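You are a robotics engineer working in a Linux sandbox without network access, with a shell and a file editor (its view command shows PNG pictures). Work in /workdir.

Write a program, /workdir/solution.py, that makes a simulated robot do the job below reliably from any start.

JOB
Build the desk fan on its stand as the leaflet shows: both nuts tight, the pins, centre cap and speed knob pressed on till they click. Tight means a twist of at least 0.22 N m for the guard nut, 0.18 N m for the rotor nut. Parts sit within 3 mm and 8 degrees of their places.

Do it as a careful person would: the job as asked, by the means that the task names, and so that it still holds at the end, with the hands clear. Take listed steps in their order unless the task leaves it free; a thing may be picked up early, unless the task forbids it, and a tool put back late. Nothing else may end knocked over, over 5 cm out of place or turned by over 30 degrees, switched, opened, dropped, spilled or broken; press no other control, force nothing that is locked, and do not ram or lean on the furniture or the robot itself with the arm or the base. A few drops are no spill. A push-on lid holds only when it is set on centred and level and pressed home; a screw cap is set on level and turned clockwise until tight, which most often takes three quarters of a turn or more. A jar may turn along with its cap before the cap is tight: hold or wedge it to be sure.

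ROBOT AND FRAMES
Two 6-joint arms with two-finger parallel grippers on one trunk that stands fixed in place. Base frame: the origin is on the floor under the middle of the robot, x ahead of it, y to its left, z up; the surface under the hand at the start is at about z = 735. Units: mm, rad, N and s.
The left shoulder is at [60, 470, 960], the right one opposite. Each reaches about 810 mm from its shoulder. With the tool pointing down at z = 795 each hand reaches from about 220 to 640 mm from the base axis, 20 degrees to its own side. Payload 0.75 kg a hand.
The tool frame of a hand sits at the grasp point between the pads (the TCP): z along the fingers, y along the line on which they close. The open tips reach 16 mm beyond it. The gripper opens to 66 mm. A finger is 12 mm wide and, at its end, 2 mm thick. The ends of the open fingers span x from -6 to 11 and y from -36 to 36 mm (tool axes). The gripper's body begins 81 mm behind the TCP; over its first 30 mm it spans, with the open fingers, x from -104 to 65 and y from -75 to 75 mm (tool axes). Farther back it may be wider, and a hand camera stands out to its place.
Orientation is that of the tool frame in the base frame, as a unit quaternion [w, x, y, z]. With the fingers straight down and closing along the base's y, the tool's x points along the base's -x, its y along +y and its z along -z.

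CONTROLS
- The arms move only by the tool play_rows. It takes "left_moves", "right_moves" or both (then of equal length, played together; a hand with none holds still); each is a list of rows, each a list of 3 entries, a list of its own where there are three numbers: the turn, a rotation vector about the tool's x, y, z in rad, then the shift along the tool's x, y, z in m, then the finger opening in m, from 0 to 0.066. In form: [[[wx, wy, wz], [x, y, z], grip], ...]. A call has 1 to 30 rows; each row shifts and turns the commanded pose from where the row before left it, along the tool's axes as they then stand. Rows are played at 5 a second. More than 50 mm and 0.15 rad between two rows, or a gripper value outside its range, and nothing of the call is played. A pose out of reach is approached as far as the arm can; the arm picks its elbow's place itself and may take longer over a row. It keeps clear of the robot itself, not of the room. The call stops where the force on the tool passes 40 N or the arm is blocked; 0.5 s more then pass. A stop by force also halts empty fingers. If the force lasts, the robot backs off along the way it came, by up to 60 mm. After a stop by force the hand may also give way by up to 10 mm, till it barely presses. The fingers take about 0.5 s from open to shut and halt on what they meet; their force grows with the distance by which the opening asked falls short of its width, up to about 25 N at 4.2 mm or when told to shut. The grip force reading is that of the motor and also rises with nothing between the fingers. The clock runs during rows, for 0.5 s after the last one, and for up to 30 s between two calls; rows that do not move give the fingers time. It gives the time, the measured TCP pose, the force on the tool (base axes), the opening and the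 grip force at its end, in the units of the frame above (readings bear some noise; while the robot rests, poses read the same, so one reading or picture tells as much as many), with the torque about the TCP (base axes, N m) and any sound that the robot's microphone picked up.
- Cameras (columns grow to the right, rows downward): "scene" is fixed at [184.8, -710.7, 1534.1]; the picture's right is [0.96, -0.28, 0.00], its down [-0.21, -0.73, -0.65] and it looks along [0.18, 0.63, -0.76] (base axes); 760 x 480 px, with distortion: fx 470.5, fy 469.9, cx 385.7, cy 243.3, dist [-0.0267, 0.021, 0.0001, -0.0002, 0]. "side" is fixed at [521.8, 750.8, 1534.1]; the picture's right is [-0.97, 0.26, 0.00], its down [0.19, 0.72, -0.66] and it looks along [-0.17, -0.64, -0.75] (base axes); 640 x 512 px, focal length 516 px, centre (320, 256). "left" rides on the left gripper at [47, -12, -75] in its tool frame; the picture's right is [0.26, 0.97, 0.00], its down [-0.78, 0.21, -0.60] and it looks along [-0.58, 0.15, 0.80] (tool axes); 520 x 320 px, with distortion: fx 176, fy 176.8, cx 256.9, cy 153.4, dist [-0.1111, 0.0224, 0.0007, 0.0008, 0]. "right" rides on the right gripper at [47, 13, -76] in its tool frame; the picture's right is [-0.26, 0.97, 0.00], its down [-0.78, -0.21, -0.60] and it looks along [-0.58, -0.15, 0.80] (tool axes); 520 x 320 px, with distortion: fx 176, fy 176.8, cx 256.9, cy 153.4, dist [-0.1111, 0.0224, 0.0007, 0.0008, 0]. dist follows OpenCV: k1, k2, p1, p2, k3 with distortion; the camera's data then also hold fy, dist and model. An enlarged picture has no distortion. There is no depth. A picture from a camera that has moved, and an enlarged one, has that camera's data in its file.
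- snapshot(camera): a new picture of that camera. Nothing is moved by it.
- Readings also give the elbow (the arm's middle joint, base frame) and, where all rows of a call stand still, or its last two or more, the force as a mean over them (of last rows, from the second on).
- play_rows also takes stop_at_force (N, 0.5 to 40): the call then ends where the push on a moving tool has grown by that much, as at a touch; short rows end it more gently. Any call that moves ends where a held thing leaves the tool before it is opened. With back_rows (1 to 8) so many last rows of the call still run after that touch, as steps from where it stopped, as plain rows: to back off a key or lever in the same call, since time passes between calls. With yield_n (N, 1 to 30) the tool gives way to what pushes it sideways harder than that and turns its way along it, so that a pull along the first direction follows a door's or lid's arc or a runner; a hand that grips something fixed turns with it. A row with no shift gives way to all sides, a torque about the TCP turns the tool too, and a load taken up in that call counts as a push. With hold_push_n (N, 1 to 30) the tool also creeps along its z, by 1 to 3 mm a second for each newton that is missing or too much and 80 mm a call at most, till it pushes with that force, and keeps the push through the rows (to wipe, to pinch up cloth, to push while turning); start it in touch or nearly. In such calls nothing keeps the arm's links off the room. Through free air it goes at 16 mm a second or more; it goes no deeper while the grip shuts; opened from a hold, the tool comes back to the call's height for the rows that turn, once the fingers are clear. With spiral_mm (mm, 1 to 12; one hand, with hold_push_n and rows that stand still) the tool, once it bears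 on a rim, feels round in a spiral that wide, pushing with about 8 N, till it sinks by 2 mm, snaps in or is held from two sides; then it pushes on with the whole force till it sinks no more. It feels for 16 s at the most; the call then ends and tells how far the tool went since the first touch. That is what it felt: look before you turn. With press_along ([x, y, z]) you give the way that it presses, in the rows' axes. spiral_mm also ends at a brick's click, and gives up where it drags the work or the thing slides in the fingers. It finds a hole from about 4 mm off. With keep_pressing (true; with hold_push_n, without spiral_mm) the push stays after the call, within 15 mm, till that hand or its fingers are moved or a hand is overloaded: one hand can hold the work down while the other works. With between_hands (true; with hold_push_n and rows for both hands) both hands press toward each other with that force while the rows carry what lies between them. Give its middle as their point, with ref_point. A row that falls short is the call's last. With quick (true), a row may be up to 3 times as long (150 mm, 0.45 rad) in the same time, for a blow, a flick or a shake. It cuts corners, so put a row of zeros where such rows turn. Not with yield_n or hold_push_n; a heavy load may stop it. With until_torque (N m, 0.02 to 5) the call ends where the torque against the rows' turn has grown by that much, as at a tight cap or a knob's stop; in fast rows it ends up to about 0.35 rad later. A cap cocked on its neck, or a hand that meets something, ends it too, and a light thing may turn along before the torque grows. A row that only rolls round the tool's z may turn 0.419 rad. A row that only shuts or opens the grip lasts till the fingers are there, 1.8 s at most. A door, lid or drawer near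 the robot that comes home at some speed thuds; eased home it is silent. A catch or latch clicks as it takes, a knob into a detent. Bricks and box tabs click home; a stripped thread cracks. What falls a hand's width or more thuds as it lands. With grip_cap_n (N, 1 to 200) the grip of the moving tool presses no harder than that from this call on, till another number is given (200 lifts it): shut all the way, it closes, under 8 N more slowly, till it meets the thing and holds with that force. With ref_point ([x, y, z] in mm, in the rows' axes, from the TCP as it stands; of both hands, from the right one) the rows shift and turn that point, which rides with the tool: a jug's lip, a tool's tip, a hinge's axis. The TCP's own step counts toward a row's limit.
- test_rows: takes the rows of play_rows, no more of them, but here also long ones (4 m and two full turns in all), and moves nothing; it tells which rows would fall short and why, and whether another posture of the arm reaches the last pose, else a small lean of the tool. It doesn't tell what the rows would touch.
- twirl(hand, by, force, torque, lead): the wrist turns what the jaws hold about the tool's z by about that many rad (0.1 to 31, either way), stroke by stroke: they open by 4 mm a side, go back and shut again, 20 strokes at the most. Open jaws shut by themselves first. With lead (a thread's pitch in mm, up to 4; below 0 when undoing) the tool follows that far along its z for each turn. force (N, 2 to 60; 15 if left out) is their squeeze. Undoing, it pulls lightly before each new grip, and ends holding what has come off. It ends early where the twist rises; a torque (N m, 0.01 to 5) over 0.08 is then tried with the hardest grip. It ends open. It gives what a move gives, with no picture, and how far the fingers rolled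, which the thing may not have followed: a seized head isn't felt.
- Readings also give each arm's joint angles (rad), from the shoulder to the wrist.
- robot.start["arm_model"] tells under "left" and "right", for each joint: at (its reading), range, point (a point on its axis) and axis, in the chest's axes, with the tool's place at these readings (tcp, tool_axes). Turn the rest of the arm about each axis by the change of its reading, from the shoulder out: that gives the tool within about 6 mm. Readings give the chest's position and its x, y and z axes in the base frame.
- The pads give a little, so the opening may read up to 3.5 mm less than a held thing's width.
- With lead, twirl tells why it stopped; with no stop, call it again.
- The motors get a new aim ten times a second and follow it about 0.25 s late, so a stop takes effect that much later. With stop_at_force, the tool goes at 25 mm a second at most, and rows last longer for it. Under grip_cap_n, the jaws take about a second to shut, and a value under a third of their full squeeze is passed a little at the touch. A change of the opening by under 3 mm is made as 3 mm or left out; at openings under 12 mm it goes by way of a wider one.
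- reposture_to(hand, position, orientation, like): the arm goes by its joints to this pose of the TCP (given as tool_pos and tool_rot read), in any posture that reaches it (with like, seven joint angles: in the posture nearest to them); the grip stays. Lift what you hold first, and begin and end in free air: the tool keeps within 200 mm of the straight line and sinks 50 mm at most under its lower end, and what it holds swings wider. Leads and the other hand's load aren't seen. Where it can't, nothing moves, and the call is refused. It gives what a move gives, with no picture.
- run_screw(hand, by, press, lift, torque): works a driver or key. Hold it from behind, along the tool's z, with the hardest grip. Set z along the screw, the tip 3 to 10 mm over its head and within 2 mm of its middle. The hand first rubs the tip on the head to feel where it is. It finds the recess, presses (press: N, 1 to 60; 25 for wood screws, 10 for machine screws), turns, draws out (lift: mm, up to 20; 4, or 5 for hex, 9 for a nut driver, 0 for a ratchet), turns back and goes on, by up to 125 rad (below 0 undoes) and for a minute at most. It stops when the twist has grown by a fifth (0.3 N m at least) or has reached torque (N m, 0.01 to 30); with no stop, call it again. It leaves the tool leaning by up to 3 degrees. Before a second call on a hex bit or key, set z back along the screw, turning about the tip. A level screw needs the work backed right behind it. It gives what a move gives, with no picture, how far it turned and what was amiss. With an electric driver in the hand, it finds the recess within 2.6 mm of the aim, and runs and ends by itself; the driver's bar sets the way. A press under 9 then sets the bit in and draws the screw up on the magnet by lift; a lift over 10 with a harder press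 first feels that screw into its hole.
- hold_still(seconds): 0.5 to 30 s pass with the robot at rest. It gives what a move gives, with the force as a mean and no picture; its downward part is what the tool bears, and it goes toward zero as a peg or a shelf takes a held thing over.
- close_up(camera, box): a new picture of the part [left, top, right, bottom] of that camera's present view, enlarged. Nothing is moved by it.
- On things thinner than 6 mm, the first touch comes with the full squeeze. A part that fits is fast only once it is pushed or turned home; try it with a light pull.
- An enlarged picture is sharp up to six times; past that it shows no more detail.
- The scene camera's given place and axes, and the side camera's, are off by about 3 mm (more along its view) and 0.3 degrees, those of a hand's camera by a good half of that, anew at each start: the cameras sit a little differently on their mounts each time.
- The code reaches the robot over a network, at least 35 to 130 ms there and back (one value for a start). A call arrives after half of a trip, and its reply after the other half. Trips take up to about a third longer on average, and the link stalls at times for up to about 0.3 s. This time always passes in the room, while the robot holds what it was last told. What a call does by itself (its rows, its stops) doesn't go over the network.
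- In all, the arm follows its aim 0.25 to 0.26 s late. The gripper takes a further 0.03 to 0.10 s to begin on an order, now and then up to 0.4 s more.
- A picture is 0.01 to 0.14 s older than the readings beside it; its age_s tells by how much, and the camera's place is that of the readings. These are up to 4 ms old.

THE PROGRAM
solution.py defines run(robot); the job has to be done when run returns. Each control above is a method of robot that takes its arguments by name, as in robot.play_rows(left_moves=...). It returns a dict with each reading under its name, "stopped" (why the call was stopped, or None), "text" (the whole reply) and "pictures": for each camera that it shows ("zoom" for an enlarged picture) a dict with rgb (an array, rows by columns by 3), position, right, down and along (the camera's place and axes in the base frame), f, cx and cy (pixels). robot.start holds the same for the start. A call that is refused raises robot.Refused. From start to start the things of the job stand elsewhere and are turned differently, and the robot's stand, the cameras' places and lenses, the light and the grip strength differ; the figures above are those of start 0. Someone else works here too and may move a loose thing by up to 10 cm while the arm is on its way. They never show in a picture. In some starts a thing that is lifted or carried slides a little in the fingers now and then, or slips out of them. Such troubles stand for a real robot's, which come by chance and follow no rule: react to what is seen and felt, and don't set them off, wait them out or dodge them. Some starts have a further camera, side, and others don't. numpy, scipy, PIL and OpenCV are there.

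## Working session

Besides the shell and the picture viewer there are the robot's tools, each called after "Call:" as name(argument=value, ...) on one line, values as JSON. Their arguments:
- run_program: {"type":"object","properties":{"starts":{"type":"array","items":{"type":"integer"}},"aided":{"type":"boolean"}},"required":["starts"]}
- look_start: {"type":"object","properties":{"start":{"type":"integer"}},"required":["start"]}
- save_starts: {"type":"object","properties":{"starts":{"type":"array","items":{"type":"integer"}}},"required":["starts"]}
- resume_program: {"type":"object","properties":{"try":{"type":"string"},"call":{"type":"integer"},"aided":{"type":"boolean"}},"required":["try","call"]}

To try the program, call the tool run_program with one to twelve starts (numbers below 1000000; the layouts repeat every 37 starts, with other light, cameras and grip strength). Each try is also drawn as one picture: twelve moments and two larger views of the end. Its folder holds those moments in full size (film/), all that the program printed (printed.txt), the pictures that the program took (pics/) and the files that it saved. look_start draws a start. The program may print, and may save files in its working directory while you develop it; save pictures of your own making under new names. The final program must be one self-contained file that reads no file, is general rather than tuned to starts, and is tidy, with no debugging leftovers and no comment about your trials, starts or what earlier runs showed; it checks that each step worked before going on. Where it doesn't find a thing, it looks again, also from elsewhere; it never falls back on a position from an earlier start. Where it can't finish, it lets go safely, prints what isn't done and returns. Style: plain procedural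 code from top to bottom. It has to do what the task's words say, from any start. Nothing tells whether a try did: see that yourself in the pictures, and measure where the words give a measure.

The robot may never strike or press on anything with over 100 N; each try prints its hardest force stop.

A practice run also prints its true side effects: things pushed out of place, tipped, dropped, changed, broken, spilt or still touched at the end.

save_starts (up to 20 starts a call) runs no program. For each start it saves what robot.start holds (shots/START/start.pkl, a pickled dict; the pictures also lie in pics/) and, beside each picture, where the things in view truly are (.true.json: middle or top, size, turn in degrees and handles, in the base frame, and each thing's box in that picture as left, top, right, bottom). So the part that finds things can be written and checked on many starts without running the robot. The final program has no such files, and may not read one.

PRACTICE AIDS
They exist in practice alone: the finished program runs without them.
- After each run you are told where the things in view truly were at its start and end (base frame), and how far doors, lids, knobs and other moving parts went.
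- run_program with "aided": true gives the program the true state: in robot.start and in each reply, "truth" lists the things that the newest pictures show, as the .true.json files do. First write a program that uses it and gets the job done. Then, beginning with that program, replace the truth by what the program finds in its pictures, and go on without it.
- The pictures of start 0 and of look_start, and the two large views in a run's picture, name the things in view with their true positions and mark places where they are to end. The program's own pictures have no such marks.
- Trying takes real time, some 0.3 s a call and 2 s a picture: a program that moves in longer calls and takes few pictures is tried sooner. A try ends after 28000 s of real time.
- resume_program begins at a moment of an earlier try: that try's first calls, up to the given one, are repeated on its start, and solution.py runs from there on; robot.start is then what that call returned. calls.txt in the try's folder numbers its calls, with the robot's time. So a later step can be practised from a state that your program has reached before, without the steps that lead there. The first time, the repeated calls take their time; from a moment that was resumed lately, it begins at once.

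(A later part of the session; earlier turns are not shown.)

```bash
cd /workdir && cat dev/src/30_fitting.py dev/src/40_kinematics.py dev/src/45_belief.py
```

```text
# ---------------------------------------------------------------- fitting a shape's edges to pictures

def view_of(picture, pose=None):
    """A picture with its camera's pose (x right, y down, z along the view)."""
    if pose is None:
        axes = np.array([picture["right"], picture["down"], picture["along"]], float).T
        pose = frame(picture["position"], Rotation.from_matrix(axes).as_matrix())
    return {"rgb": picture["rgb"], "pose": pose, "f": picture["f"], "dist": picture.get("dist"),
            "centre": np.array([picture["cx"], picture["cy"]]) - 0.5, "size": np.array(picture["rgb"].shape[1::-1])}


def project(view, points):
    c = apply(inv(view["pose"]), points)
    xy = c[..., :2] / np.maximum(c[..., 2:], 5.0)
    if view["dist"] is not None:
        r2 = np.minimum((xy ** 2).sum(-1, keepdims=True), 4.0)
        xy = xy * (1 + view["dist"][0] * r2 + view["dist"][1] * r2 ** 2)
    return xy * view["f"] + view["centre"]


def in_view(view, uv, border=3):
    return ((uv > border) & (uv < view["size"] - 1 - border)).all(-1)


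def rays(view, uv):
    xy = (np.asarray(uv, float) - view["centre"]) / view["f"]
    return np.concatenate([xy, np.ones_like(xy[..., :1])], -1) @ view["pose"][:3, :3].T


def on_level(view, uv, z):
    eye, d = view["pose"][:3, 3], rays(view, uv)
    return eye + d * (z - eye[2]) / d[..., 2:]


def gradients(view):
    """Colour gradients relative to the brightness around them, and the strength that mere grain reaches."""
    if "gx" not in view:
        image = cv2.GaussianBlur(view["rgb"].astype(np.float32), (0, 0), 0.9)
        level = 32 * (cv2.blur(cv2.blur(image, (15, 15)), (15, 15)).mean(2, keepdims=True) + 40)
        view["gx"] = cv2.Scharr(image, -1, 1, 0) / level
        view["gy"] = cv2.Scharr(image, -1, 0, 1) / level
        strength = norm(view["gx"][::3, ::3], axis=2)
        view["grain"] = max(float(np.percentile(np.r_[strength[strength > 1e-6], 0], 40)), 0.003)
    return view["gx"], view["gy"], view["grain"]


def edge_distances(view):
    """For each of eight directions, every pixel's distance to the nearest edge of about that direction."""
    if "distance" not in view:
        gx, gy, grain = gradients(view)
        xx, yy, xy = (gx * gx).sum(2), (gy * gy).sum(2), (gx * gy).sum(2)
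        angle = 0.5 * np.arctan2(2 * xy, xx - yy)
        strength = np.minimum(np.sqrt(xx + yy) / grain, 300) * 100
        edges = cv2.Canny((strength * np.cos(angle)).astype(np.int16), (strength * np.sin(angle)).astype(np.int16),
                          330, 600, L2gradient=True) > 0
        view["distance"] = np.array([
            cv2.distanceTransform(np.uint8(~(edges & (abs(wrap(angle - k * PI / 8, PI)) < 0.36))), cv2.DIST_L2, 3)
            for k in range(8)])
    return view["distance"]


def sample(shape, X, view, screen=None, spacing=5.0, most=700):
    """Points on the shape's visible edges: place and direction in the shape's frame, and weight."""
    eye = apply(inv(X), view["pose"][:3, 3])
    edges = outline_from(shape, eye)
    a, b = project(view, apply(X, edges[:, :3])), project(view, apply(X, edges[:, 3:6]))
    near = ((np.maximum(a, b) > 0) & (np.minimum(a, b) < view["size"])).all(1) & (edges[:, 6] > 0)
    length = np.minimum(norm(a - b, axis=1), 800) * near * np.sqrt(edges[:, 6])
    total = np.cumsum(length)
    marks = np.arange(spacing / 2, total[-1], max(spacing, total[-1] / (3 * most)))
    index = np.searchsorted(total, marks)
    share = (1 - (total[index] - marks) / length[index])[:, None]
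    points = edges[index, :3] * (1 - share) + edges[index, 3:6] * share
    outer = apply(X, points)
    keep = np.flatnonzero(in_view(view, project(view, outer)) & (apply(inv(view["pose"]), outer)[:, 2] > 20))
    keep = keep[~hidden(shape, points[keep], eye)]
    if screen is not None:
        keep = keep[~hidden(screen, outer[keep], view["pose"][:3, 3], 0.3)]
    keep = keep[np.linspace(0, len(keep) - 1, min(most, len(keep))).astype(int)]
    index = index[keep]
    return {"P": points[keep], "D": unit(edges[index, 3:6] - edges[index, :3]), "w": np.sqrt(edges[index, 6]),
            "index": index, "share": share[keep]}


def imaged(marks, X, view):
    """Where the sampled points fall in the picture, their edges' normals, and how a nudge of X moves them."""
    points = apply(X, marks["P"])
    c = apply(inv(view["pose"]), points)
    depth = np.maximum(c[:, 2], 5.0)
    A = (np.eye(2, 3) - (c[:, :2] / depth[:, None])[:, :, None] * [0, 0, 1]) @ view["pose"][:3, :3].T
    A *= (view["f"] / depth)[:, None, None]
    tangent = unit(np.einsum("nij,nj->ni", A, marks["D"] @ X[:3, :3].T))
    J = np.concatenate([A, np.cross((points - X[:3, 3])[:, None], A)], 2)
    return c[:, :2] / depth[:, None] * view["f"] + view["centre"], tangent[:, ::-1] * [1, -1], J


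def nearest_edges(view, uv, normal, reach):
    """The offset of the likeliest edge along each normal, and how clear it is (0 to 1)."""
    gx, gy, grain = gradients(view)
    d = np.arange(-reach - 1, reach + 1.01, 0.5)
    slope = 0
    for aside in (-1.5, 0, 1.5):
        at = np.float32(uv[:, None] + d[:, None] * normal[:, None] + aside * (normal[:, ::-1] * [1, -1])[:, None])
        slope = slope + sum(cv2.remap(g, at, None, cv2.INTER_LINEAR) * normal[:, k, None, None]
                            for k, g in enumerate((gx, gy))) / 3
    g = cv2.GaussianBlur(norm(slope, axis=2), (3, 1), 0)
    before, here, after = g[:, :-2], g[:, 1:-1], g[:, 2:]
    clear = here ** 3 / (here ** 3 + (3.5 * grain) ** 3) * ((here >= before) & (here > after))
    k = (clear * here ** 0.3 * np.exp(-(d[1:-1] / reach) ** 2 * 1.5)).argmax(1)
    n = np.arange(len(uv))
    bend = np.minimum(before[n, k] - 2 * here[n, k] + after[n, k], -1e-9)
    return d[1:-1][k] + np.clip(0.25 * (before[n, k] - after[n, k]) / bend, -0.5, 0.5), clear[n, k]


def search(shape, X, cov, views, screen=None, tries=1500):
    """The pose near X, within cov, whose edges lie closest to edges in the pictures."""
    random = np.random.default_rng(0)
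    seen = [(view, sample(shape, X, view, screen, 4.0, 260 // len(views))) for view in views]
    seen = [(view, marks) for view, marks in seen if len(marks["w"]) > 3]
    if not seen:
        return X
    root = np.linalg.cholesky(cov + 1e-12 * np.eye(6))
    best, cloud = np.zeros(6), np.eye(6)
    for turn in range(6):
        z = best + random.standard_normal((tries * (3 if turn == 0 else 1), 6)) @ np.linalg.cholesky(cloud).T
        z[0] = best
        Y = nudged(X, root @ best)
        score, weight = 0, 0
        for view, marks in seen:
            uv, normal, J = imaged(marks, Y, view)
            shift = np.float32(J @ root).reshape(-1, 6) @ np.float32(z - best).T
            blur = np.clip(0.22 * np.sqrt((shift[:, :100] ** 2).mean()), 1.3, 9.0)
            u = np.clip(np.float32(uv[:, :1] + 0.5) + shift[0::2], 0, view["size"][0] - 1).astype(np.int32)
            v = np.clip(np.float32(uv[:, 1:] + 0.5) + shift[1::2], 0, view["size"][1] - 1).astype(np.int32)
            way = np.round(np.arctan2(normal[:, 1], normal[:, 0]) * 8 / PI).astype(int) % 8
            distance = edge_distances(view)[way[:, None], v, u]
            score = score + marks["w"] @ (1 / (1 + (distance / blur) ** 2))
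            weight += marks["w"].sum()
        order = np.argsort(0.002 * (z ** 2).sum(1) - score / weight)
        best = z[order[0]]
        away = z[order[:40]] - best
        cloud = 0.6 * away.T @ away / 40 + 0.04 * cloud
    return nudged(X, root @ best)


def refine(shape, X, prior, cov, views, screen=None, reaches=(5, 4, 3, 2.5, 2.5, 2.5)):
    """Least squares on the edge offsets. Gives the pose, what the pictures tell about it, and the share of the
    edges that was found."""
    stiffness = np.linalg.inv(cov + 1e-12 * np.eye(6))
    for turn, reach in enumerate(reaches):
        if turn in (0, 3):
            seen = [(view, sample(shape, X, view, screen)) for view in views]
        H, pull, found, count = np.zeros((6, 6)), np.zeros(6), 0.0, 0.0
        for view, marks in seen:
            if len(marks["w"]):
                uv, normal, J = imaged(marks, X, view)
                J = np.einsum("ni,nij->nj", normal, J)
                offset, clear = nearest_edges(view, uv, normal, reach)
                w = marks["w"] * clear / (1 + (offset / (0.3 * reach)) ** 2) ** 2
                H += (J.T * w) @ J / EDGE_NOISE ** 2
                pull += (J.T * w) @ offset / EDGE_NOISE ** 2
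                found += marks["w"] @ (clear * (abs(offset) < 1.3))
                count += marks["w"].sum()
        pull += H @ gap(prior, X)
        step = np.linalg.solve(H + stiffness, pull)
        X = nudged(prior, step)
    return {"pose": X, "info": H, "pull": pull, "match": found / max(count, 10.0), "count": count,
            "surprise": step @ stiffness @ step}


def fit(shape, X, cov, views, screen=None):
    """The better of the fits begun at X and at what a wide search finds."""
    fits = [refine(shape, Y, X, cov, views, screen) for Y in (X, search(shape, X, cov, views, screen))]
    return max(fits, key=lambda f: f["match"])


# ---------------------------------------------------------------- the arms' geometry

HANDS = ("left", "right")
SIDE = {"left": 1, "right": -1}
SHOULDER = {hand: np.array([60.0, 470.0 * SIDE[hand], 960.0]) for hand in HANDS}
UPPER_ARM, ELBOW_SET, FOREARM, WRIST_TO_TCP = 305.94, np.arctan2(60, 300), 300.0, 200.0
TIP = np.array([3.0, 0.0, 15.0])  # where the fingers pinch, in the tool's frame
LOWEST = np.array([-3.05, -1.81, 0.25, -3.05, 0.2, -3.05])
HIGHEST = np.array([3.05, 1.22, 3.05, 3.05, 2.15, 3.05])
PLAY = np.array([2, 10, 4, 2.5, 2.5, 2]) / 1000  # how far a joint's aim may lie from it before friction lets it move
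SAG = np.array([0, -12, 3, 0, -2, 0]) / 1000  # where the middle of that play lies
STIFFNESS = np.array([70, 250, 300, 20, 100, 5])  # N m / rad


def linkage(hand, q):
    """The tool's pose, and a point on each joint's axis with the axis' direction."""
    s = -SIDE[hand]
    base = about_z(s * q[0])
    fore = base @ about_y(q[1] + q[2])
    rolled = fore @ about_z(s * q[3])
    R = rolled @ about_y(q[4]) @ about_z(s * q[5])
    elbow = SHOULDER[hand] + UPPER_ARM * (base @ about_y(q[1] + ELBOW_SET))[:, 2]
    wrist = elbow + FOREARM * fore[:, 2]
    points = np.array([SHOULDER[hand], SHOULDER[hand], elbow, wrist, wrist, wrist])
    axes = np.array([s * base[:, 2], base[:, 1], base[:, 1], s * fore[:, 2], rolled[:, 1], s * R[:, 2]])
    return frame(wrist + WRIST_TO_TCP * R[:, 2], R), points, axes


def tool_at(hand, q):
    return linkage(hand, q)[0]


def jacobian(hand, q, point=None):
    """How each joint nudges a pose at point (the TCP if left out) that rides with the tool."""
    T, points, axes = linkage(hand, q)
    return np.r_[np.cross(axes, (T[:3, 3] if point is None else point) - points).T, axes.T]


def joints_for(hand, T):
    """The joint angles that put the tool at T, or at each of many poses; NaN where the arm is too short."""
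    s = -SIDE[hand]
    x, y, z = np.moveaxis(T[..., :3, 3] - WRIST_TO_TCP * T[..., :3, 2] - SHOULDER[hand], -1, 0)
    cos = (x * x + y * y + z * z - UPPER_ARM ** 2 - FOREARM ** 2) / (2 * UPPER_ARM * FOREARM)
    bend, turn = np.arccos(np.where(abs(cos) <= 1, cos, np.nan)), np.arctan2(y, x)
    lean = np.arctan2(np.hypot(x, y), z) - np.arctan2(FOREARM * np.sin(bend), UPPER_ARM + FOREARM * cos)
    pitch = lean + bend
    along = np.stack([np.sin(pitch) * np.cos(turn), np.sin(pitch) * np.sin(turn), np.cos(pitch)], -1)
    across = np.stack([-np.sin(turn), np.cos(turn), 0 * turn], -1)
    M = np.stack([np.cross(across, along), across, along], -2) @ T[..., :3, :3]
    return np.stack([s * turn, lean - ELBOW_SET, bend + ELBOW_SET, s * np.arctan2(M[..., 1, 2], M[..., 0, 2]),
                     np.arccos(np.clip(M[..., 2, 2], -1, 1)), s * np.arctan2(M[..., 2, 1], -M[..., 2, 0])], -1)


def pointing(p, yaw=0.0, tilt=0.0):
    """A tool pose with the fingers down; at yaw 0 they close along y, and tilt swings them toward +x."""
    return frame(p, about_z(yaw) @ about_y(PI - tilt))


def read_pose(reply, hand):
    w, x, y, z = reply[hand + "_tool_rot"]
    return frame(reply[hand + "_tool_pos"], Rotation.from_quat([x, y, z, w]).as_matrix())


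def read_joints(reply, hand):
    return np.delete(np.array(reply[hand + "_joint angles"], float), 2)


def row_between(A, B, opening):
    step = inv(A) @ B
    return [rotvec(step).tolist(), (step[:3, 3] / 1000).tolist(), float(np.clip(opening, 0, 66)) / 1000]


def finger_corners(opening, side):
    sections = ((16, -1.2, 8.4, -0.2, 2), (-20, -13.4, 15.8, 2.9, 16), (-42, -27, 26, 4.5, 24), (-81, -27, 26, 5, 24))
    return np.array([(x, side * (opening / 2 + y), z) for z, x0, x1, y0, y1 in sections
                     for x in (x0, x1) for y in (y0, y1)])


def finger_shape(opening):
    """The fingers as their own camera sees them: two solids, and the outline of their tips."""
    shape = new_shape()
    for side in (-1, 1):
        planes = np.unique(ConvexHull(finger_corners(opening, side)).equations.round(6), axis=0)
        shape["blocks"].append(planes * [1, 1, 1, -1])
        line = np.array([(15.76, 15.7, -20), (8.38, 0.22, 16.16), (-1.13, -0.3, 14.73), (-15.07, 3.44, -25)])
        line = (line + (0, opening / 2, 0)) * (1, side, 1)
        add_edges(shape, line[:-1], line[1:])
    return shape


# ---------------------------------------------------------------- where everything is: one Kalman filter
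# Each node has a pose in its parent's frame (None is the room). A hand hangs on its arm's six unknown joint
# offsets, a hand camera and a held part on the hand, and a mounted part on the stand.

SLACK = spread(0.8, 0.2)  # what the joint offsets leave unexplained
SLACK_FADES = 0.7  # rad of joint travel


def add_node(name, parent, pose, cov, **more):
    NODES[name] = {"parent": parent, "pose": pose, "slot": slice(len(JOB.cov), len(JOB.cov) + 6), **more}
    JOB.cov = block_diag(JOB.cov, cov)


def put_node(name, parent, pose, cov):
    """Forgets what was known of the node and begins anew."""
    node = NODES[name]
    node.update(parent=parent, pose=pose)
    JOB.cov[node["slot"]], JOB.cov[:, node["slot"]] = 0, 0
    JOB.cov[node["slot"], node["slot"]] = cov


def located(name):
    """A node's pose in the room, and how the filter's state nudges it."""
    if name is None:
        return np.eye(4), np.zeros((6, len(JOB.cov)))
    node = NODES[name]
    outer, A = located(node["parent"])
    if "hand" in node:
        q = ARMS[node["hand"]]["q"] + node["pose"]
        A[:, node["slot"]] = jacobian(node["hand"], q)
        return tool_at(node["hand"], q), A
    X = outer @ node["pose"]
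    A = lever(X[:3, 3] - outer[:3, 3]) @ A
    A[:, node["slot"]] += block_diag(outer[:3, :3], outer[:3, :3])
    return X, A


def where(name):
    return located(name)[0]


def relative(name, other):
    """A node's pose in the room, and how the state nudges it against the other node."""
    (X, A), (Y, B) = located(name), located(other)
    return X, A - lever(X[:3, 3] - Y[:3, 3]) @ B


def learn(A, info, pull):
    """Takes in a measurement of the nudge A @ state, given as its information and information times value."""
    gain = JOB.cov @ A.T @ np.linalg.inv(np.eye(6) + info @ A @ JOB.cov @ A.T)
    step = gain @ pull
    JOB.cov = JOB.cov - gain @ info @ A @ JOB.cov
    JOB.cov = (JOB.cov + JOB.cov.T) / 2
    for node in NODES.values():
        part = step[node["slot"]]
        node["pose"] = node["pose"] + part if "hand" in node else nudged(node["pose"], part)


def pin_down(name, other, pose, cov):
    """Takes in that a node stands at pose in the other's frame, within cov in that frame's axes."""
    (X, A), Y = relative(name, other), where(other)
    info = np.linalg.inv(turned(cov, Y[:3, :3]))
    learn(A, info, info @ gap(X, Y @ pose))


def hang(name, parent):
    """From now on the node rides with this parent."""
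    (X, A), Y, slot = relative(name, parent), where(parent), NODES[name]["slot"]
    F = np.eye(len(JOB.cov))
    F[slot] = block_diag(Y[:3, :3].T, Y[:3, :3].T) @ A
    JOB.cov = F @ JOB.cov @ F.T
    NODES[name].update(parent=parent, pose=inv(Y) @ X)


def loosen(name, cov):
    """The node may have moved by cov, in its parent's axes."""
    JOB.cov[NODES[name]["slot"], NODES[name]["slot"]] += cov


def take_readings(reply):
    JOB.clicks += any(line.startswith("heard") and "snap" in line for line in reply["text"].split("\n"))
    for hand, arm in ARMS.items():
        q, rough = joints_for(hand, read_pose(reply, hand)), read_joints(reply, hand)
        q = q if abs(q - rough).max() < 0.05 else rough
        keep, node = np.exp(-norm((q - arm["q"]) * [1, 1, 1, 1, 1, 0.5]) / SLACK_FADES), NODES[hand]
        node["pose"] = nudged(np.eye(4), keep * gap(np.eye(4), node["pose"]))
        JOB.cov[node["slot"]] *= keep
        JOB.cov[:, node["slot"]] *= keep
        loosen(hand, (1 - keep ** 2) * SLACK)
        arm.update(q=q, width=reply[hand + "_grip_width"], force=np.array(reply[hand + "_force"]),
                   twist=read_pose(reply, hand)[:3, 2] @ reply[hand + "_torque"])


def begin(robot):
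    JOB.robot = robot
    for hand in HANDS:
        T = read_pose(robot.start, hand)
        q = joints_for(hand, T)
        ARMS[hand] = {"q": q, "aim": q + SAG, "side": np.zeros(6), "play": PLAY.copy(), "opening": 66.0}
        at_tips = jacobian(hand, joints_for(hand, pointing((400, 150 * SIDE[hand], JOB.table + 100))))[:3] / 6
        offsets = np.linalg.inv(np.diag((np.array([2, 2, 2.5, 3, 3, 3]) * DEG) ** -2) + at_tips.T @ at_tips)
        add_node(hand + " arm", None, np.zeros(6), offsets, hand=hand)
        add_node(hand, hand + " arm", np.eye(4), SLACK)
    for name, picture in robot.start["pictures"].items():
        CAMERAS[name] = view_of(picture)
        if name in HANDS:
            mount = inv(read_pose(robot.start, name)) @ CAMERAS[name]["pose"]
            add_node(name + " camera", name, mount, spread(1.8, 0.2))
        else:
            add_node(name + " camera", None, CAMERAS[name]["pose"], spread(4, 0.3))
    take_readings(robot.start)
```

```bash
cd /workdir && cat dev/src/50_motion.py dev/src/55_looking.py dev/src/57_survey.py
```

```text
# ---------------------------------------------------------------- moving an arm

def joints_to(hand, T):
    """What the joints will read when the tool truly stands at T; NaN where it cannot."""
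    q = joints_for(hand, T @ inv(NODES[hand]["pose"])) - NODES[hand + " arm"]["pose"]
    return np.where(((q > LOWEST + 0.03) & (q < HIGHEST - 0.03)).all(-1, keepdims=True), q, np.nan)


def true_tool(hand, q):
    return tool_at(hand, q + NODES[hand + " arm"]["pose"]) @ NODES[hand]["pose"]


def between(A, B, step=10.0):
    """Poses on the straight way from A to B, without A."""
    way = gap(A, B)
    n = int(np.ceil(max(norm(way[:3]) / step, norm(way[3:]) * 250 / step, 1e-6)))
    return [nudged(A, way * k / n) for k in range(1, n + 1)]


def send(hand, aims, opening=None, **options):
    """Plays joint aims, split into rows that are short enough."""
    arm, rows = ARMS[hand], []
    arm["opening"] = arm["opening"] if opening is None else opening
    for aim in aims:
        for n in itertools.count(1):
            poses = [tool_at(hand, arm["aim"] + (aim - arm["aim"]) * k / n) for k in range(n + 1)]
            piece = [row_between(A, B, arm["opening"]) for A, B in zip(poses, poses[1:])]
            if all(norm(turn) < 0.145 and norm(shift) < 0.045 for turn, shift, _ in piece):
                break
        rows, arm["aim"] = rows + piece, aim
    for k in range(0, len(rows), 30):
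        reply = JOB.robot.play_rows(**{hand + "_moves": rows[k:k + 30]}, **options)
        take_readings(reply)
        if reply["stopped"]:
            arm["aim"] = arm["q"]
            break
    return reply


def rebase(hand):
    """In free air the aim lies within the joints' play; whatever seems to lie beyond is drift."""
    arm = ARMS[hand]
    arm["side"] = np.clip((arm["aim"] - arm["q"] - SAG) / arm["play"], -1, 1)
    arm["aim"] = arm["q"] + SAG + arm["side"] * arm["play"]


def lead(hand, path, opening=None, rest=0):
    """Leads the joints along a path of readings, with aims that are ahead of it by their play."""
    arm, aims = ARMS[hand], []
    for last, q in zip([arm["q"]] + path, path):
        arm["side"] = arm["side"] + np.clip(abs(q - last) / 0.002, 0, 1) * (np.sign(q - last) - arm["side"])
        aims.append(q + SAG + arm["side"] * arm["play"])
    return send(hand, aims + aims[-1:] * rest, opening)


def follow(hand, path, opening=None, rest=0):
    """Moves through free air, and learns the joints' play from short moves that reverse them."""
    arm = ARMS[hand]
    start, side = arm["q"], arm["side"]
    reply = lead(hand, path, opening, rest)
    if norm(path[-1] - start) < 0.2:
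        arm["play"] = np.clip(arm["play"] + 0.06 * (path[-1] - arm["q"]) * (arm["side"] - side), PLAY / 2, PLAY * 2)
    rebase(hand)
    if reply["stopped"]:
        raise Trouble(f"the {hand} arm was stopped: {reply['stopped']}")
    if "out of reach" in reply["text"] and norm(gap(tool_at(hand, arm["q"]), tool_at(hand, path[-1]))[:3]) > 5:
        raise Trouble(f"the {hand} arm fell short")


def path_through(hand, poses):
    path = joints_to(hand, np.array(poses))
    if np.isnan(path).any():
        raise Trouble(f"out of the {hand} arm's reach")
    return list(path)


def slide_to(hand, T, step=15.0, opening=None, rest=0):
    return follow(hand, path_through(hand, between(where(hand), T, step)), opening, rest)


def push_to(hand, T, step=3.0):
    """Like slide_to, but the tool may be held back on its way."""
    lead(hand, path_through(hand, between(where(hand), T, step)), rest=1)


def bear(hand, force, point=TIP):
    """Makes the soft joints press this point of the tool straight down with so many N, and with nothing else."""
    arm = ARMS[hand]
    twist = -force * jacobian(hand, arm["q"], apply(tool_at(hand, arm["q"]), point))[2] / 1000 / STIFFNESS
    arm["side"] = np.clip(2 * twist / PLAY, -1, 1)
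    aim = arm["q"] + SAG + arm["side"] * arm["play"] + twist
    rows = 1 + int(norm(gap(tool_at(hand, arm["aim"]), tool_at(hand, aim))[:3]) / 6)
    send(hand, [*np.linspace(arm["aim"], aim, rows + 1)[1:], aim])


def settle(hand, T, within=(0.7, 1.5, 0.8), point=(0, 0, 0), tries=6):
    """Corrects the tool until its point is at T within so many mm sideways, mm in height and degrees."""
    for _ in range(tries):
        miss = gap(where(hand) @ frame(point), T @ frame(point))
        if norm(miss[:2]) < within[0] and abs(miss[2]) < within[1] and norm(miss[3:]) < within[2] * DEG:
            return True
        arm = ARMS[hand]
        weights = 1 / np.array([within[0]] * 2 + [within[1]] + [within[2] * DEG] * 3)
        J = jacobian(hand, arm["q"], apply(tool_at(hand, arm["q"]), point)) * weights[:, None]
        best = None
        for free in ([0, 1, 2, 3, 4, 5], [0, 2, 3, 4, 5], [0, 1, 3, 4, 5], [0, 3, 4, 5], [0, 2, 5], [2, 4], [0, 5]):
            step = np.zeros(6)
            step[free] = np.linalg.solve(J[:, free].T @ J[:, free] + np.eye(len(free)) / 0.03 ** 2,
                                         J[:, free].T @ (miss * weights))
            doubt = (0.2 * PLAY * abs(np.sign(step) - arm["side"]) + 0.0004) * (step != 0)
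            cost = norm(miss * weights - J @ step) ** 2 + norm(J * doubt) ** 2
            best = min(best or (np.inf,), (cost, step), key=lambda b: b[0])
        follow(hand, [arm["q"] + 0.8 * best[1]])
    return False


def set_fingers(hand, opening, wait=2, **options):
    return send(hand, [ARMS[hand]["aim"]] * wait, opening, **options)


# ---------------------------------------------------------------- looking

def shape_of(name):
    return SHAPES[NODES[name]["kind"]]


def parts():
    return [name for name, node in NODES.items() if "kind" in node]


def corners_of(name):
    return apply(where(name), shape_of(name)["edges"][:, :3])


def whole_view(camera):
    return dict(CAMERAS[camera], pose=where(camera + " camera"))


def zoom(camera, points, margin=0.0):
    """An enlarged picture of the points and margin mm around them, or None if they are out of view."""
    view = whole_view(camera)
    depth = apply(inv(view["pose"]), points)[:, 2]
    uv = project(view, points)[depth > 20]
    if not in_view(view, uv).any():
        return None
    pad = view["f"] * margin / depth[depth > 20].min()
    low, high = np.clip(uv.min(0) - pad, 0, view["size"]), np.clip(uv.max(0) + pad, 0, view["size"])
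    half = view["size"] * np.clip(((high - low) / view["size"]).max(), 1 / 6, 1) / 2
    middle = np.clip((low + high) / 2, half, view["size"] - half)
    box = [int(round(v)) for v in (*(middle - half), *(middle + half))]
    picture = JOB.robot.close_up(camera=camera, box=box)["pictures"]["zoom"]
    return dict(view_of(picture, view["pose"]), camera=camera)


def arm_shape(hand):
    """The arm's links and the gripper's body, as far as they hide things from another camera."""
    shape, body = new_shape(), new_shape()
    T, points, _ = linkage(hand, ARMS[hand]["q"] + NODES[hand + " arm"]["pose"])
    for a, b, r in ((points[0] - (0, 0, 150), points[0], 70), (points[0], points[2], 55), (points[2], points[3], 40),
                    (apply(T, (0, 0, -235)), apply(T, (0, 0, -110)), 42)):
        add_tube(shape, a, b, r)
    for x0, x1, y in ((-30, 30, 76), (-106, 65, 25)):
        add_block(body, rectangle(x0, x1, -y, y, -81), (0, 0, -60))
    return joined((shape, np.eye(4)), (body, T))


def robot_parts(camera):
    """The pairs of shape and pose with which the robot may hide things from the camera."""
    return ([(finger_shape(ARMS[hand]["width"]), where(hand)) for hand in HANDS]
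            + [(arm_shape(hand), np.eye(4)) for hand in HANDS if hand != camera])


def screen_for(name, view):
    """All else that may hide the part in this view."""
    eye, target = view["pose"][:3, 3], where(name)[:3, 3]
    placed = robot_parts(view["camera"])
    for other in parts():
        X = where(other)
        share = np.clip((X[:3, 3] - target) @ (eye - target) / norm(eye - target) ** 2, 0, 1)
        sizes = sum(norm(shape_of(n)["edges"][:, :3], axis=1).max() for n in (name, other))
        if other != name and norm(target + share * (eye - target) - X[:3, 3]) < sizes:
            placed.append((shape_of(other), X))
    return joined(*placed)


def measure(name, view, drifts=(), least=0.62, shape=None):
    """Fits the part in the view and, if it is clearly there, takes that in. Where it fits badly, the part may
    have moved by one of the drifts. Gives the fit, or None."""
    if view is None:
        return None
    view["pose"] = where(view["camera"] + " camera")
    X, A = relative(name, view["camera"] + " camera")
    distance = norm(X[:3, 3] - view["pose"][:3, 3])
    sight = unit(X[:3, 3] - view["pose"][:3, 3])
    size = np.ptp((shape or shape_of(name))["edges"][:, :3], axis=0).max()
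    noise = spread(0.12, max(0.15, 20 / size))
    noise[:3, :3] += np.outer(sight, sight) * (max(0.003, 0.25 / size) * distance) ** 2
    if NODES[name].get("kind") in ROUND:
        noise[3:, 3:] += np.outer(X[:3, 2], X[:3, 2]) * 0.1 ** 2
    screen, best = None if shape else screen_for(name, view), {"match": -1}
    for drift in (np.zeros((6, 6)), *drifts):
        cov = A @ JOB.cov @ A.T + turned(drift, where(NODES[name]["parent"])[:3, :3])
        found = fit(shape or shape_of(name), X, 1.5 * cov + noise, [view], screen)
        if best["match"] < 0 or found["match"] > best["match"] + 0.05 or best["surprise"] > 30:
            best = dict(found, drift=drift)
        if best["count"] <= 25 or best["match"] > 0.8 and best["surprise"] < 30:
            break
    good = best["match"] > least and best["count"] > 25 and best["surprise"] < 40
    seen(name, view, shape or shape_of(name), best, screen, good, X)  # dev
    if good:
        loosen(name, best["drift"])
        damp = np.linalg.inv(np.eye(6) + best["info"] @ noise)
        learn(relative(name, view["camera"] + " camera")[1], damp @ best["info"], damp @ best["pull"])
    return best if good else None


def look(camera, name, *drifts, least=0.62):
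    X, A = relative(name, camera + " camera")
    doubt = np.sqrt(np.trace((A @ JOB.cov @ A.T + sum(drifts[:1]))[:3, :3]))
    return measure(name, zoom(camera, corners_of(name), 3 + 2 * doubt), drifts, least)


def on_top(mm, deg):
    """How a thing may drift that stays on what it rests on."""
    return spread((mm, mm, 0), (0, 0, deg))


def fixed_cameras():
    return [camera for camera in CAMERAS if camera not in HANDS]


def find_own_fingers(hand):
    """Where the hand's camera sits, from the outline of the open fingers."""
    shape = dict(finger_shape(ARMS[hand]["width"]), blocks=[])
    return measure(hand, zoom(hand, apply(where(hand), shape["edges"][:, :3]), 3), (), 0.6, shape)


# ---------------------------------------------------------------- finding the parts on the table

CORNER, CELL, CELLS = np.array([150, -640]), np.array([350, 272]), (2, 5)  # the table is searched cell by cell
GRID = np.moveaxis(np.indices(CELL * CELLS), 0, -1) + CORNER
# kind: how many there are; a mark (place, ring radius, colour, radius and colour of a ring around it); yaws to try
LOOKS = {"stand": (1, (0, 0, 96), 15, "dark", 31, "white", np.arange(18) * 20),
         "rear guard": (1, (0, 0, 43), 89, "white", 116, "wood", np.arange(6) * 15),
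         "front guard": (1, (0, 0, 16), 89, "white", 116, "wood", np.arange(6) * 15),
         "rack": (1, (0, 0, 22), 14, "black", 72, "wood", np.arange(9) * 20),
         "cover": (1, (0, 0, 15), 21, "teal", 36, "wood", [0]),
         "blade": (4, (40, -5, 9), 12, "teal", 30, "wood", np.arange(12) * 30),
         "cap": (1, (0, 0, 10), 14, "teal", 26, "wood", [0]),
         "hub": (1, (0, 0, 18), 22, "white", 36, "wood", np.arange(3) * 30),
         "guard nut": (1, (0, 0, 12), 21, "grey", 34, "wood", [0]),
         "rotor nut": (1, (0, 0, 18), 9, "grey", 21, "wood", [0]),
         "knob": (1, (0, 0, 15), 9, "black", 20, "wood", [0]),
         "pin": (4, (0, 0, 6), 3.5, "orange", 14, "wood", np.arange(8) * 45),
         "spacer": (1, (0, 0, 7), 7.5, "brass", 17, "wood", [0])}


def grown(mask, by):
    return cv2.distanceTransform(np.uint8(~mask), cv2.DIST_L2, 3) <= by * 1.001


def top_view(camera, eye, tiles):
    """The tiles as one picture that looks straight down from the eye, with a pixel for each mm of the table."""
    points = np.dstack([GRID, np.full(GRID.shape[:2], JOB.table + 8)])
    rgb, inmost = np.zeros(points.shape, np.uint8), np.zeros(GRID.shape[:2])
    for tile in tiles:
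        uv = np.float32(project(tile, points))
        inside = np.minimum(uv, tile["size"] - 1 - uv).min(-1)
        rgb[inside > inmost] = np.maximum(cv2.remap(tile["rgb"], uv, None, cv2.INTER_LINEAR), 1)[inside > inmost]
        inmost = np.maximum(inmost, inside)
    masks = colours_in(rgb)
    return dict(masks, filled=grown(~(masks["wood"] & masks["bright"]), 2), camera=camera, rgb=rgb, size=(CELL * CELLS)[::-1], dist=None,
                pose=frame(eye, np.array([[0, 1, 0], [1, 0, 0], [0, 0, -1]])), f=eye[2] - JOB.table - 8,
                centre=(eye[:2] - CORNER)[::-1])


def scan(camera):
    view, tiles = whole_view(camera), []
    eye = view["pose"][:3, 3]
    for cell in np.ndindex(CELLS):
        (x0, y0), (x1, y1) = CORNER + CELL * cell, CORNER + CELL * cell + CELL
        corners = rectangle(x0, x1, y0, y1, JOB.table + 8)
        if camera not in HANDS or norm(corners.mean(0) - eye) < 560:
            tiles.append(zoom(camera, corners, 2))
    return top_view(camera, eye, [tile for tile in tiles if tile])


def colours_in(rgb):
    """A mask for each colour, judged against the table's wood so that the light and the camera do not matter."""
    r, g, b = np.moveaxis(np.log(cv2.blur(np.float32(rgb), (3, 3)) + 6), -1, 0)
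    warm = (r - g > 0.06) & (b - g < -0.15) & (g > 3.7)
    red, blue, light = (x - np.median(np.r_[x[warm], 0]) for x in (r - g, b - g, g))
    plain = (abs(red + 0.25) < 0.13) & (blue > 0.22) & (rgb[..., 1] > 0)
    return {"wood": (abs(red) < 0.1) & (abs(blue) < 0.18) & (light > -1.1),
            "teal": (red < -0.45) & (abs(blue - 0.32) < 0.17), "orange": (red > 0.2) & (blue < 0.05),
            "brass": (blue < -0.2) & (red < 0.3),
            "white": plain & (light > 0.22), "dark": plain & (light < 0.22),
            "grey": plain & (abs(light + 0.15) < 0.45), "black": plain & (light < -0.35), "bright": light > -0.5}


def ring_mean(mask, radius):
    n = int(radius + 3)
    kernel = np.float32(np.maximum(2 - abs(np.hypot(*np.mgrid[-n:n + 1, -n:n + 1]) - radius), 0))
    return cv2.filter2D(np.float32(mask), -1, kernel / kernel.sum(), borderType=cv2.BORDER_CONSTANT)


def resting(kind):
    """A part's pose on the table, at the origin."""
    return frame((0, 0, JOB.table + 6.45), about_y(PI / 2)) if kind == "pin" else upright(z=JOB.table)


def marks_in(view, kind):
    """Where the kind's mark shows in the top view, the clearest first."""
    _, mark, inner, colour, outer, around, _ = LOOKS[kind]
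    z = apply(resting(kind), mark)[2]
    scale = view["f"] / (view["pose"][2, 3] - z)
    inside, outside = ring_mean(view[colour], inner * scale), ring_mean(view[around], outer * scale)
    score = cv2.GaussianBlur(inside * (0.4 + outside), (0, 0), 2)
    peaks = (score == cv2.dilate(score, np.ones((int(min(outer, 30)) | 1,) * 2))) & (inside > 0.4) & (outside > 0.22)
    return on_level(view, np.argwhere(peaks)[np.argsort(-score[peaks]), ::-1], z)


def pose_at(view, kind, seed, screen):
    """The best fit of a part of that kind that has its mark near the seed."""
    _, mark, inner, *_, yaws = LOOKS[kind]
    reach, turn = (20, 20, 1.5) if kind == "rack" else (5, 5, 1.5), np.ptp(yaws[:2]) / 2.5 + 0.1
    fits = []
    for yaw in yaws:
        X = upright(yaw=yaw * DEG) @ resting(kind)
        arm = X[:3, :3] @ mark
        X, cov = frame(seed - arm, X[:3, :3]), carried(spread(reach, (0.4, 0.4, turn)), -arm)
        start = search(SHAPES[kind], X, cov, [view], screen, 400)
        found = refine(SHAPES[kind], start, X, cov * 2, [view], screen, (4, 3, 2.5, 2.5))
        outline = apply(found["pose"], sample(SHAPES[kind], found["pose"], view, screen, 1.5)["P"])
        u, v = np.round(project(view, outline)).astype(int).T
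        fits.append(dict(found, match=found["match"] * (view["filled"][v, u].sum() / max(len(u), 1)) ** 2))
    return max(fits, key=lambda f: f["match"] * min(f["count"], 20))


def sightings(view, kind, wanted, taken):
    """Up to so many poses of parts of that kind in the top view, apart from the taken pairs of shape and pose."""
    screen, seeds = joined(*taken, *robot_parts(view["camera"])), marks_in(view, kind)
    seeds = seeds[(distances(joined(*taken), seeds) > 4) & (seeds[:, 0] > JOB.edge - 15)]
    found = []
    for seed in seeds[:wanted + 4]:
        if all(norm(apply(f["pose"], LOOKS[kind][1]) - seed) > 20 for f in found):
            f = pose_at(view, kind, seed, screen)
            say("  seed", kind, seed.round(), round(f["match"], 2), round(f["count"]))  # dev
            found += [f] if f["match"] > 0.55 and f["count"] > 10 else []
        if sum(f["match"] > 0.8 for f in found) == wanted:
            break
    return [f["pose"] for f in sorted(found, key=lambda f: -f["match"])[:wanted]]
```

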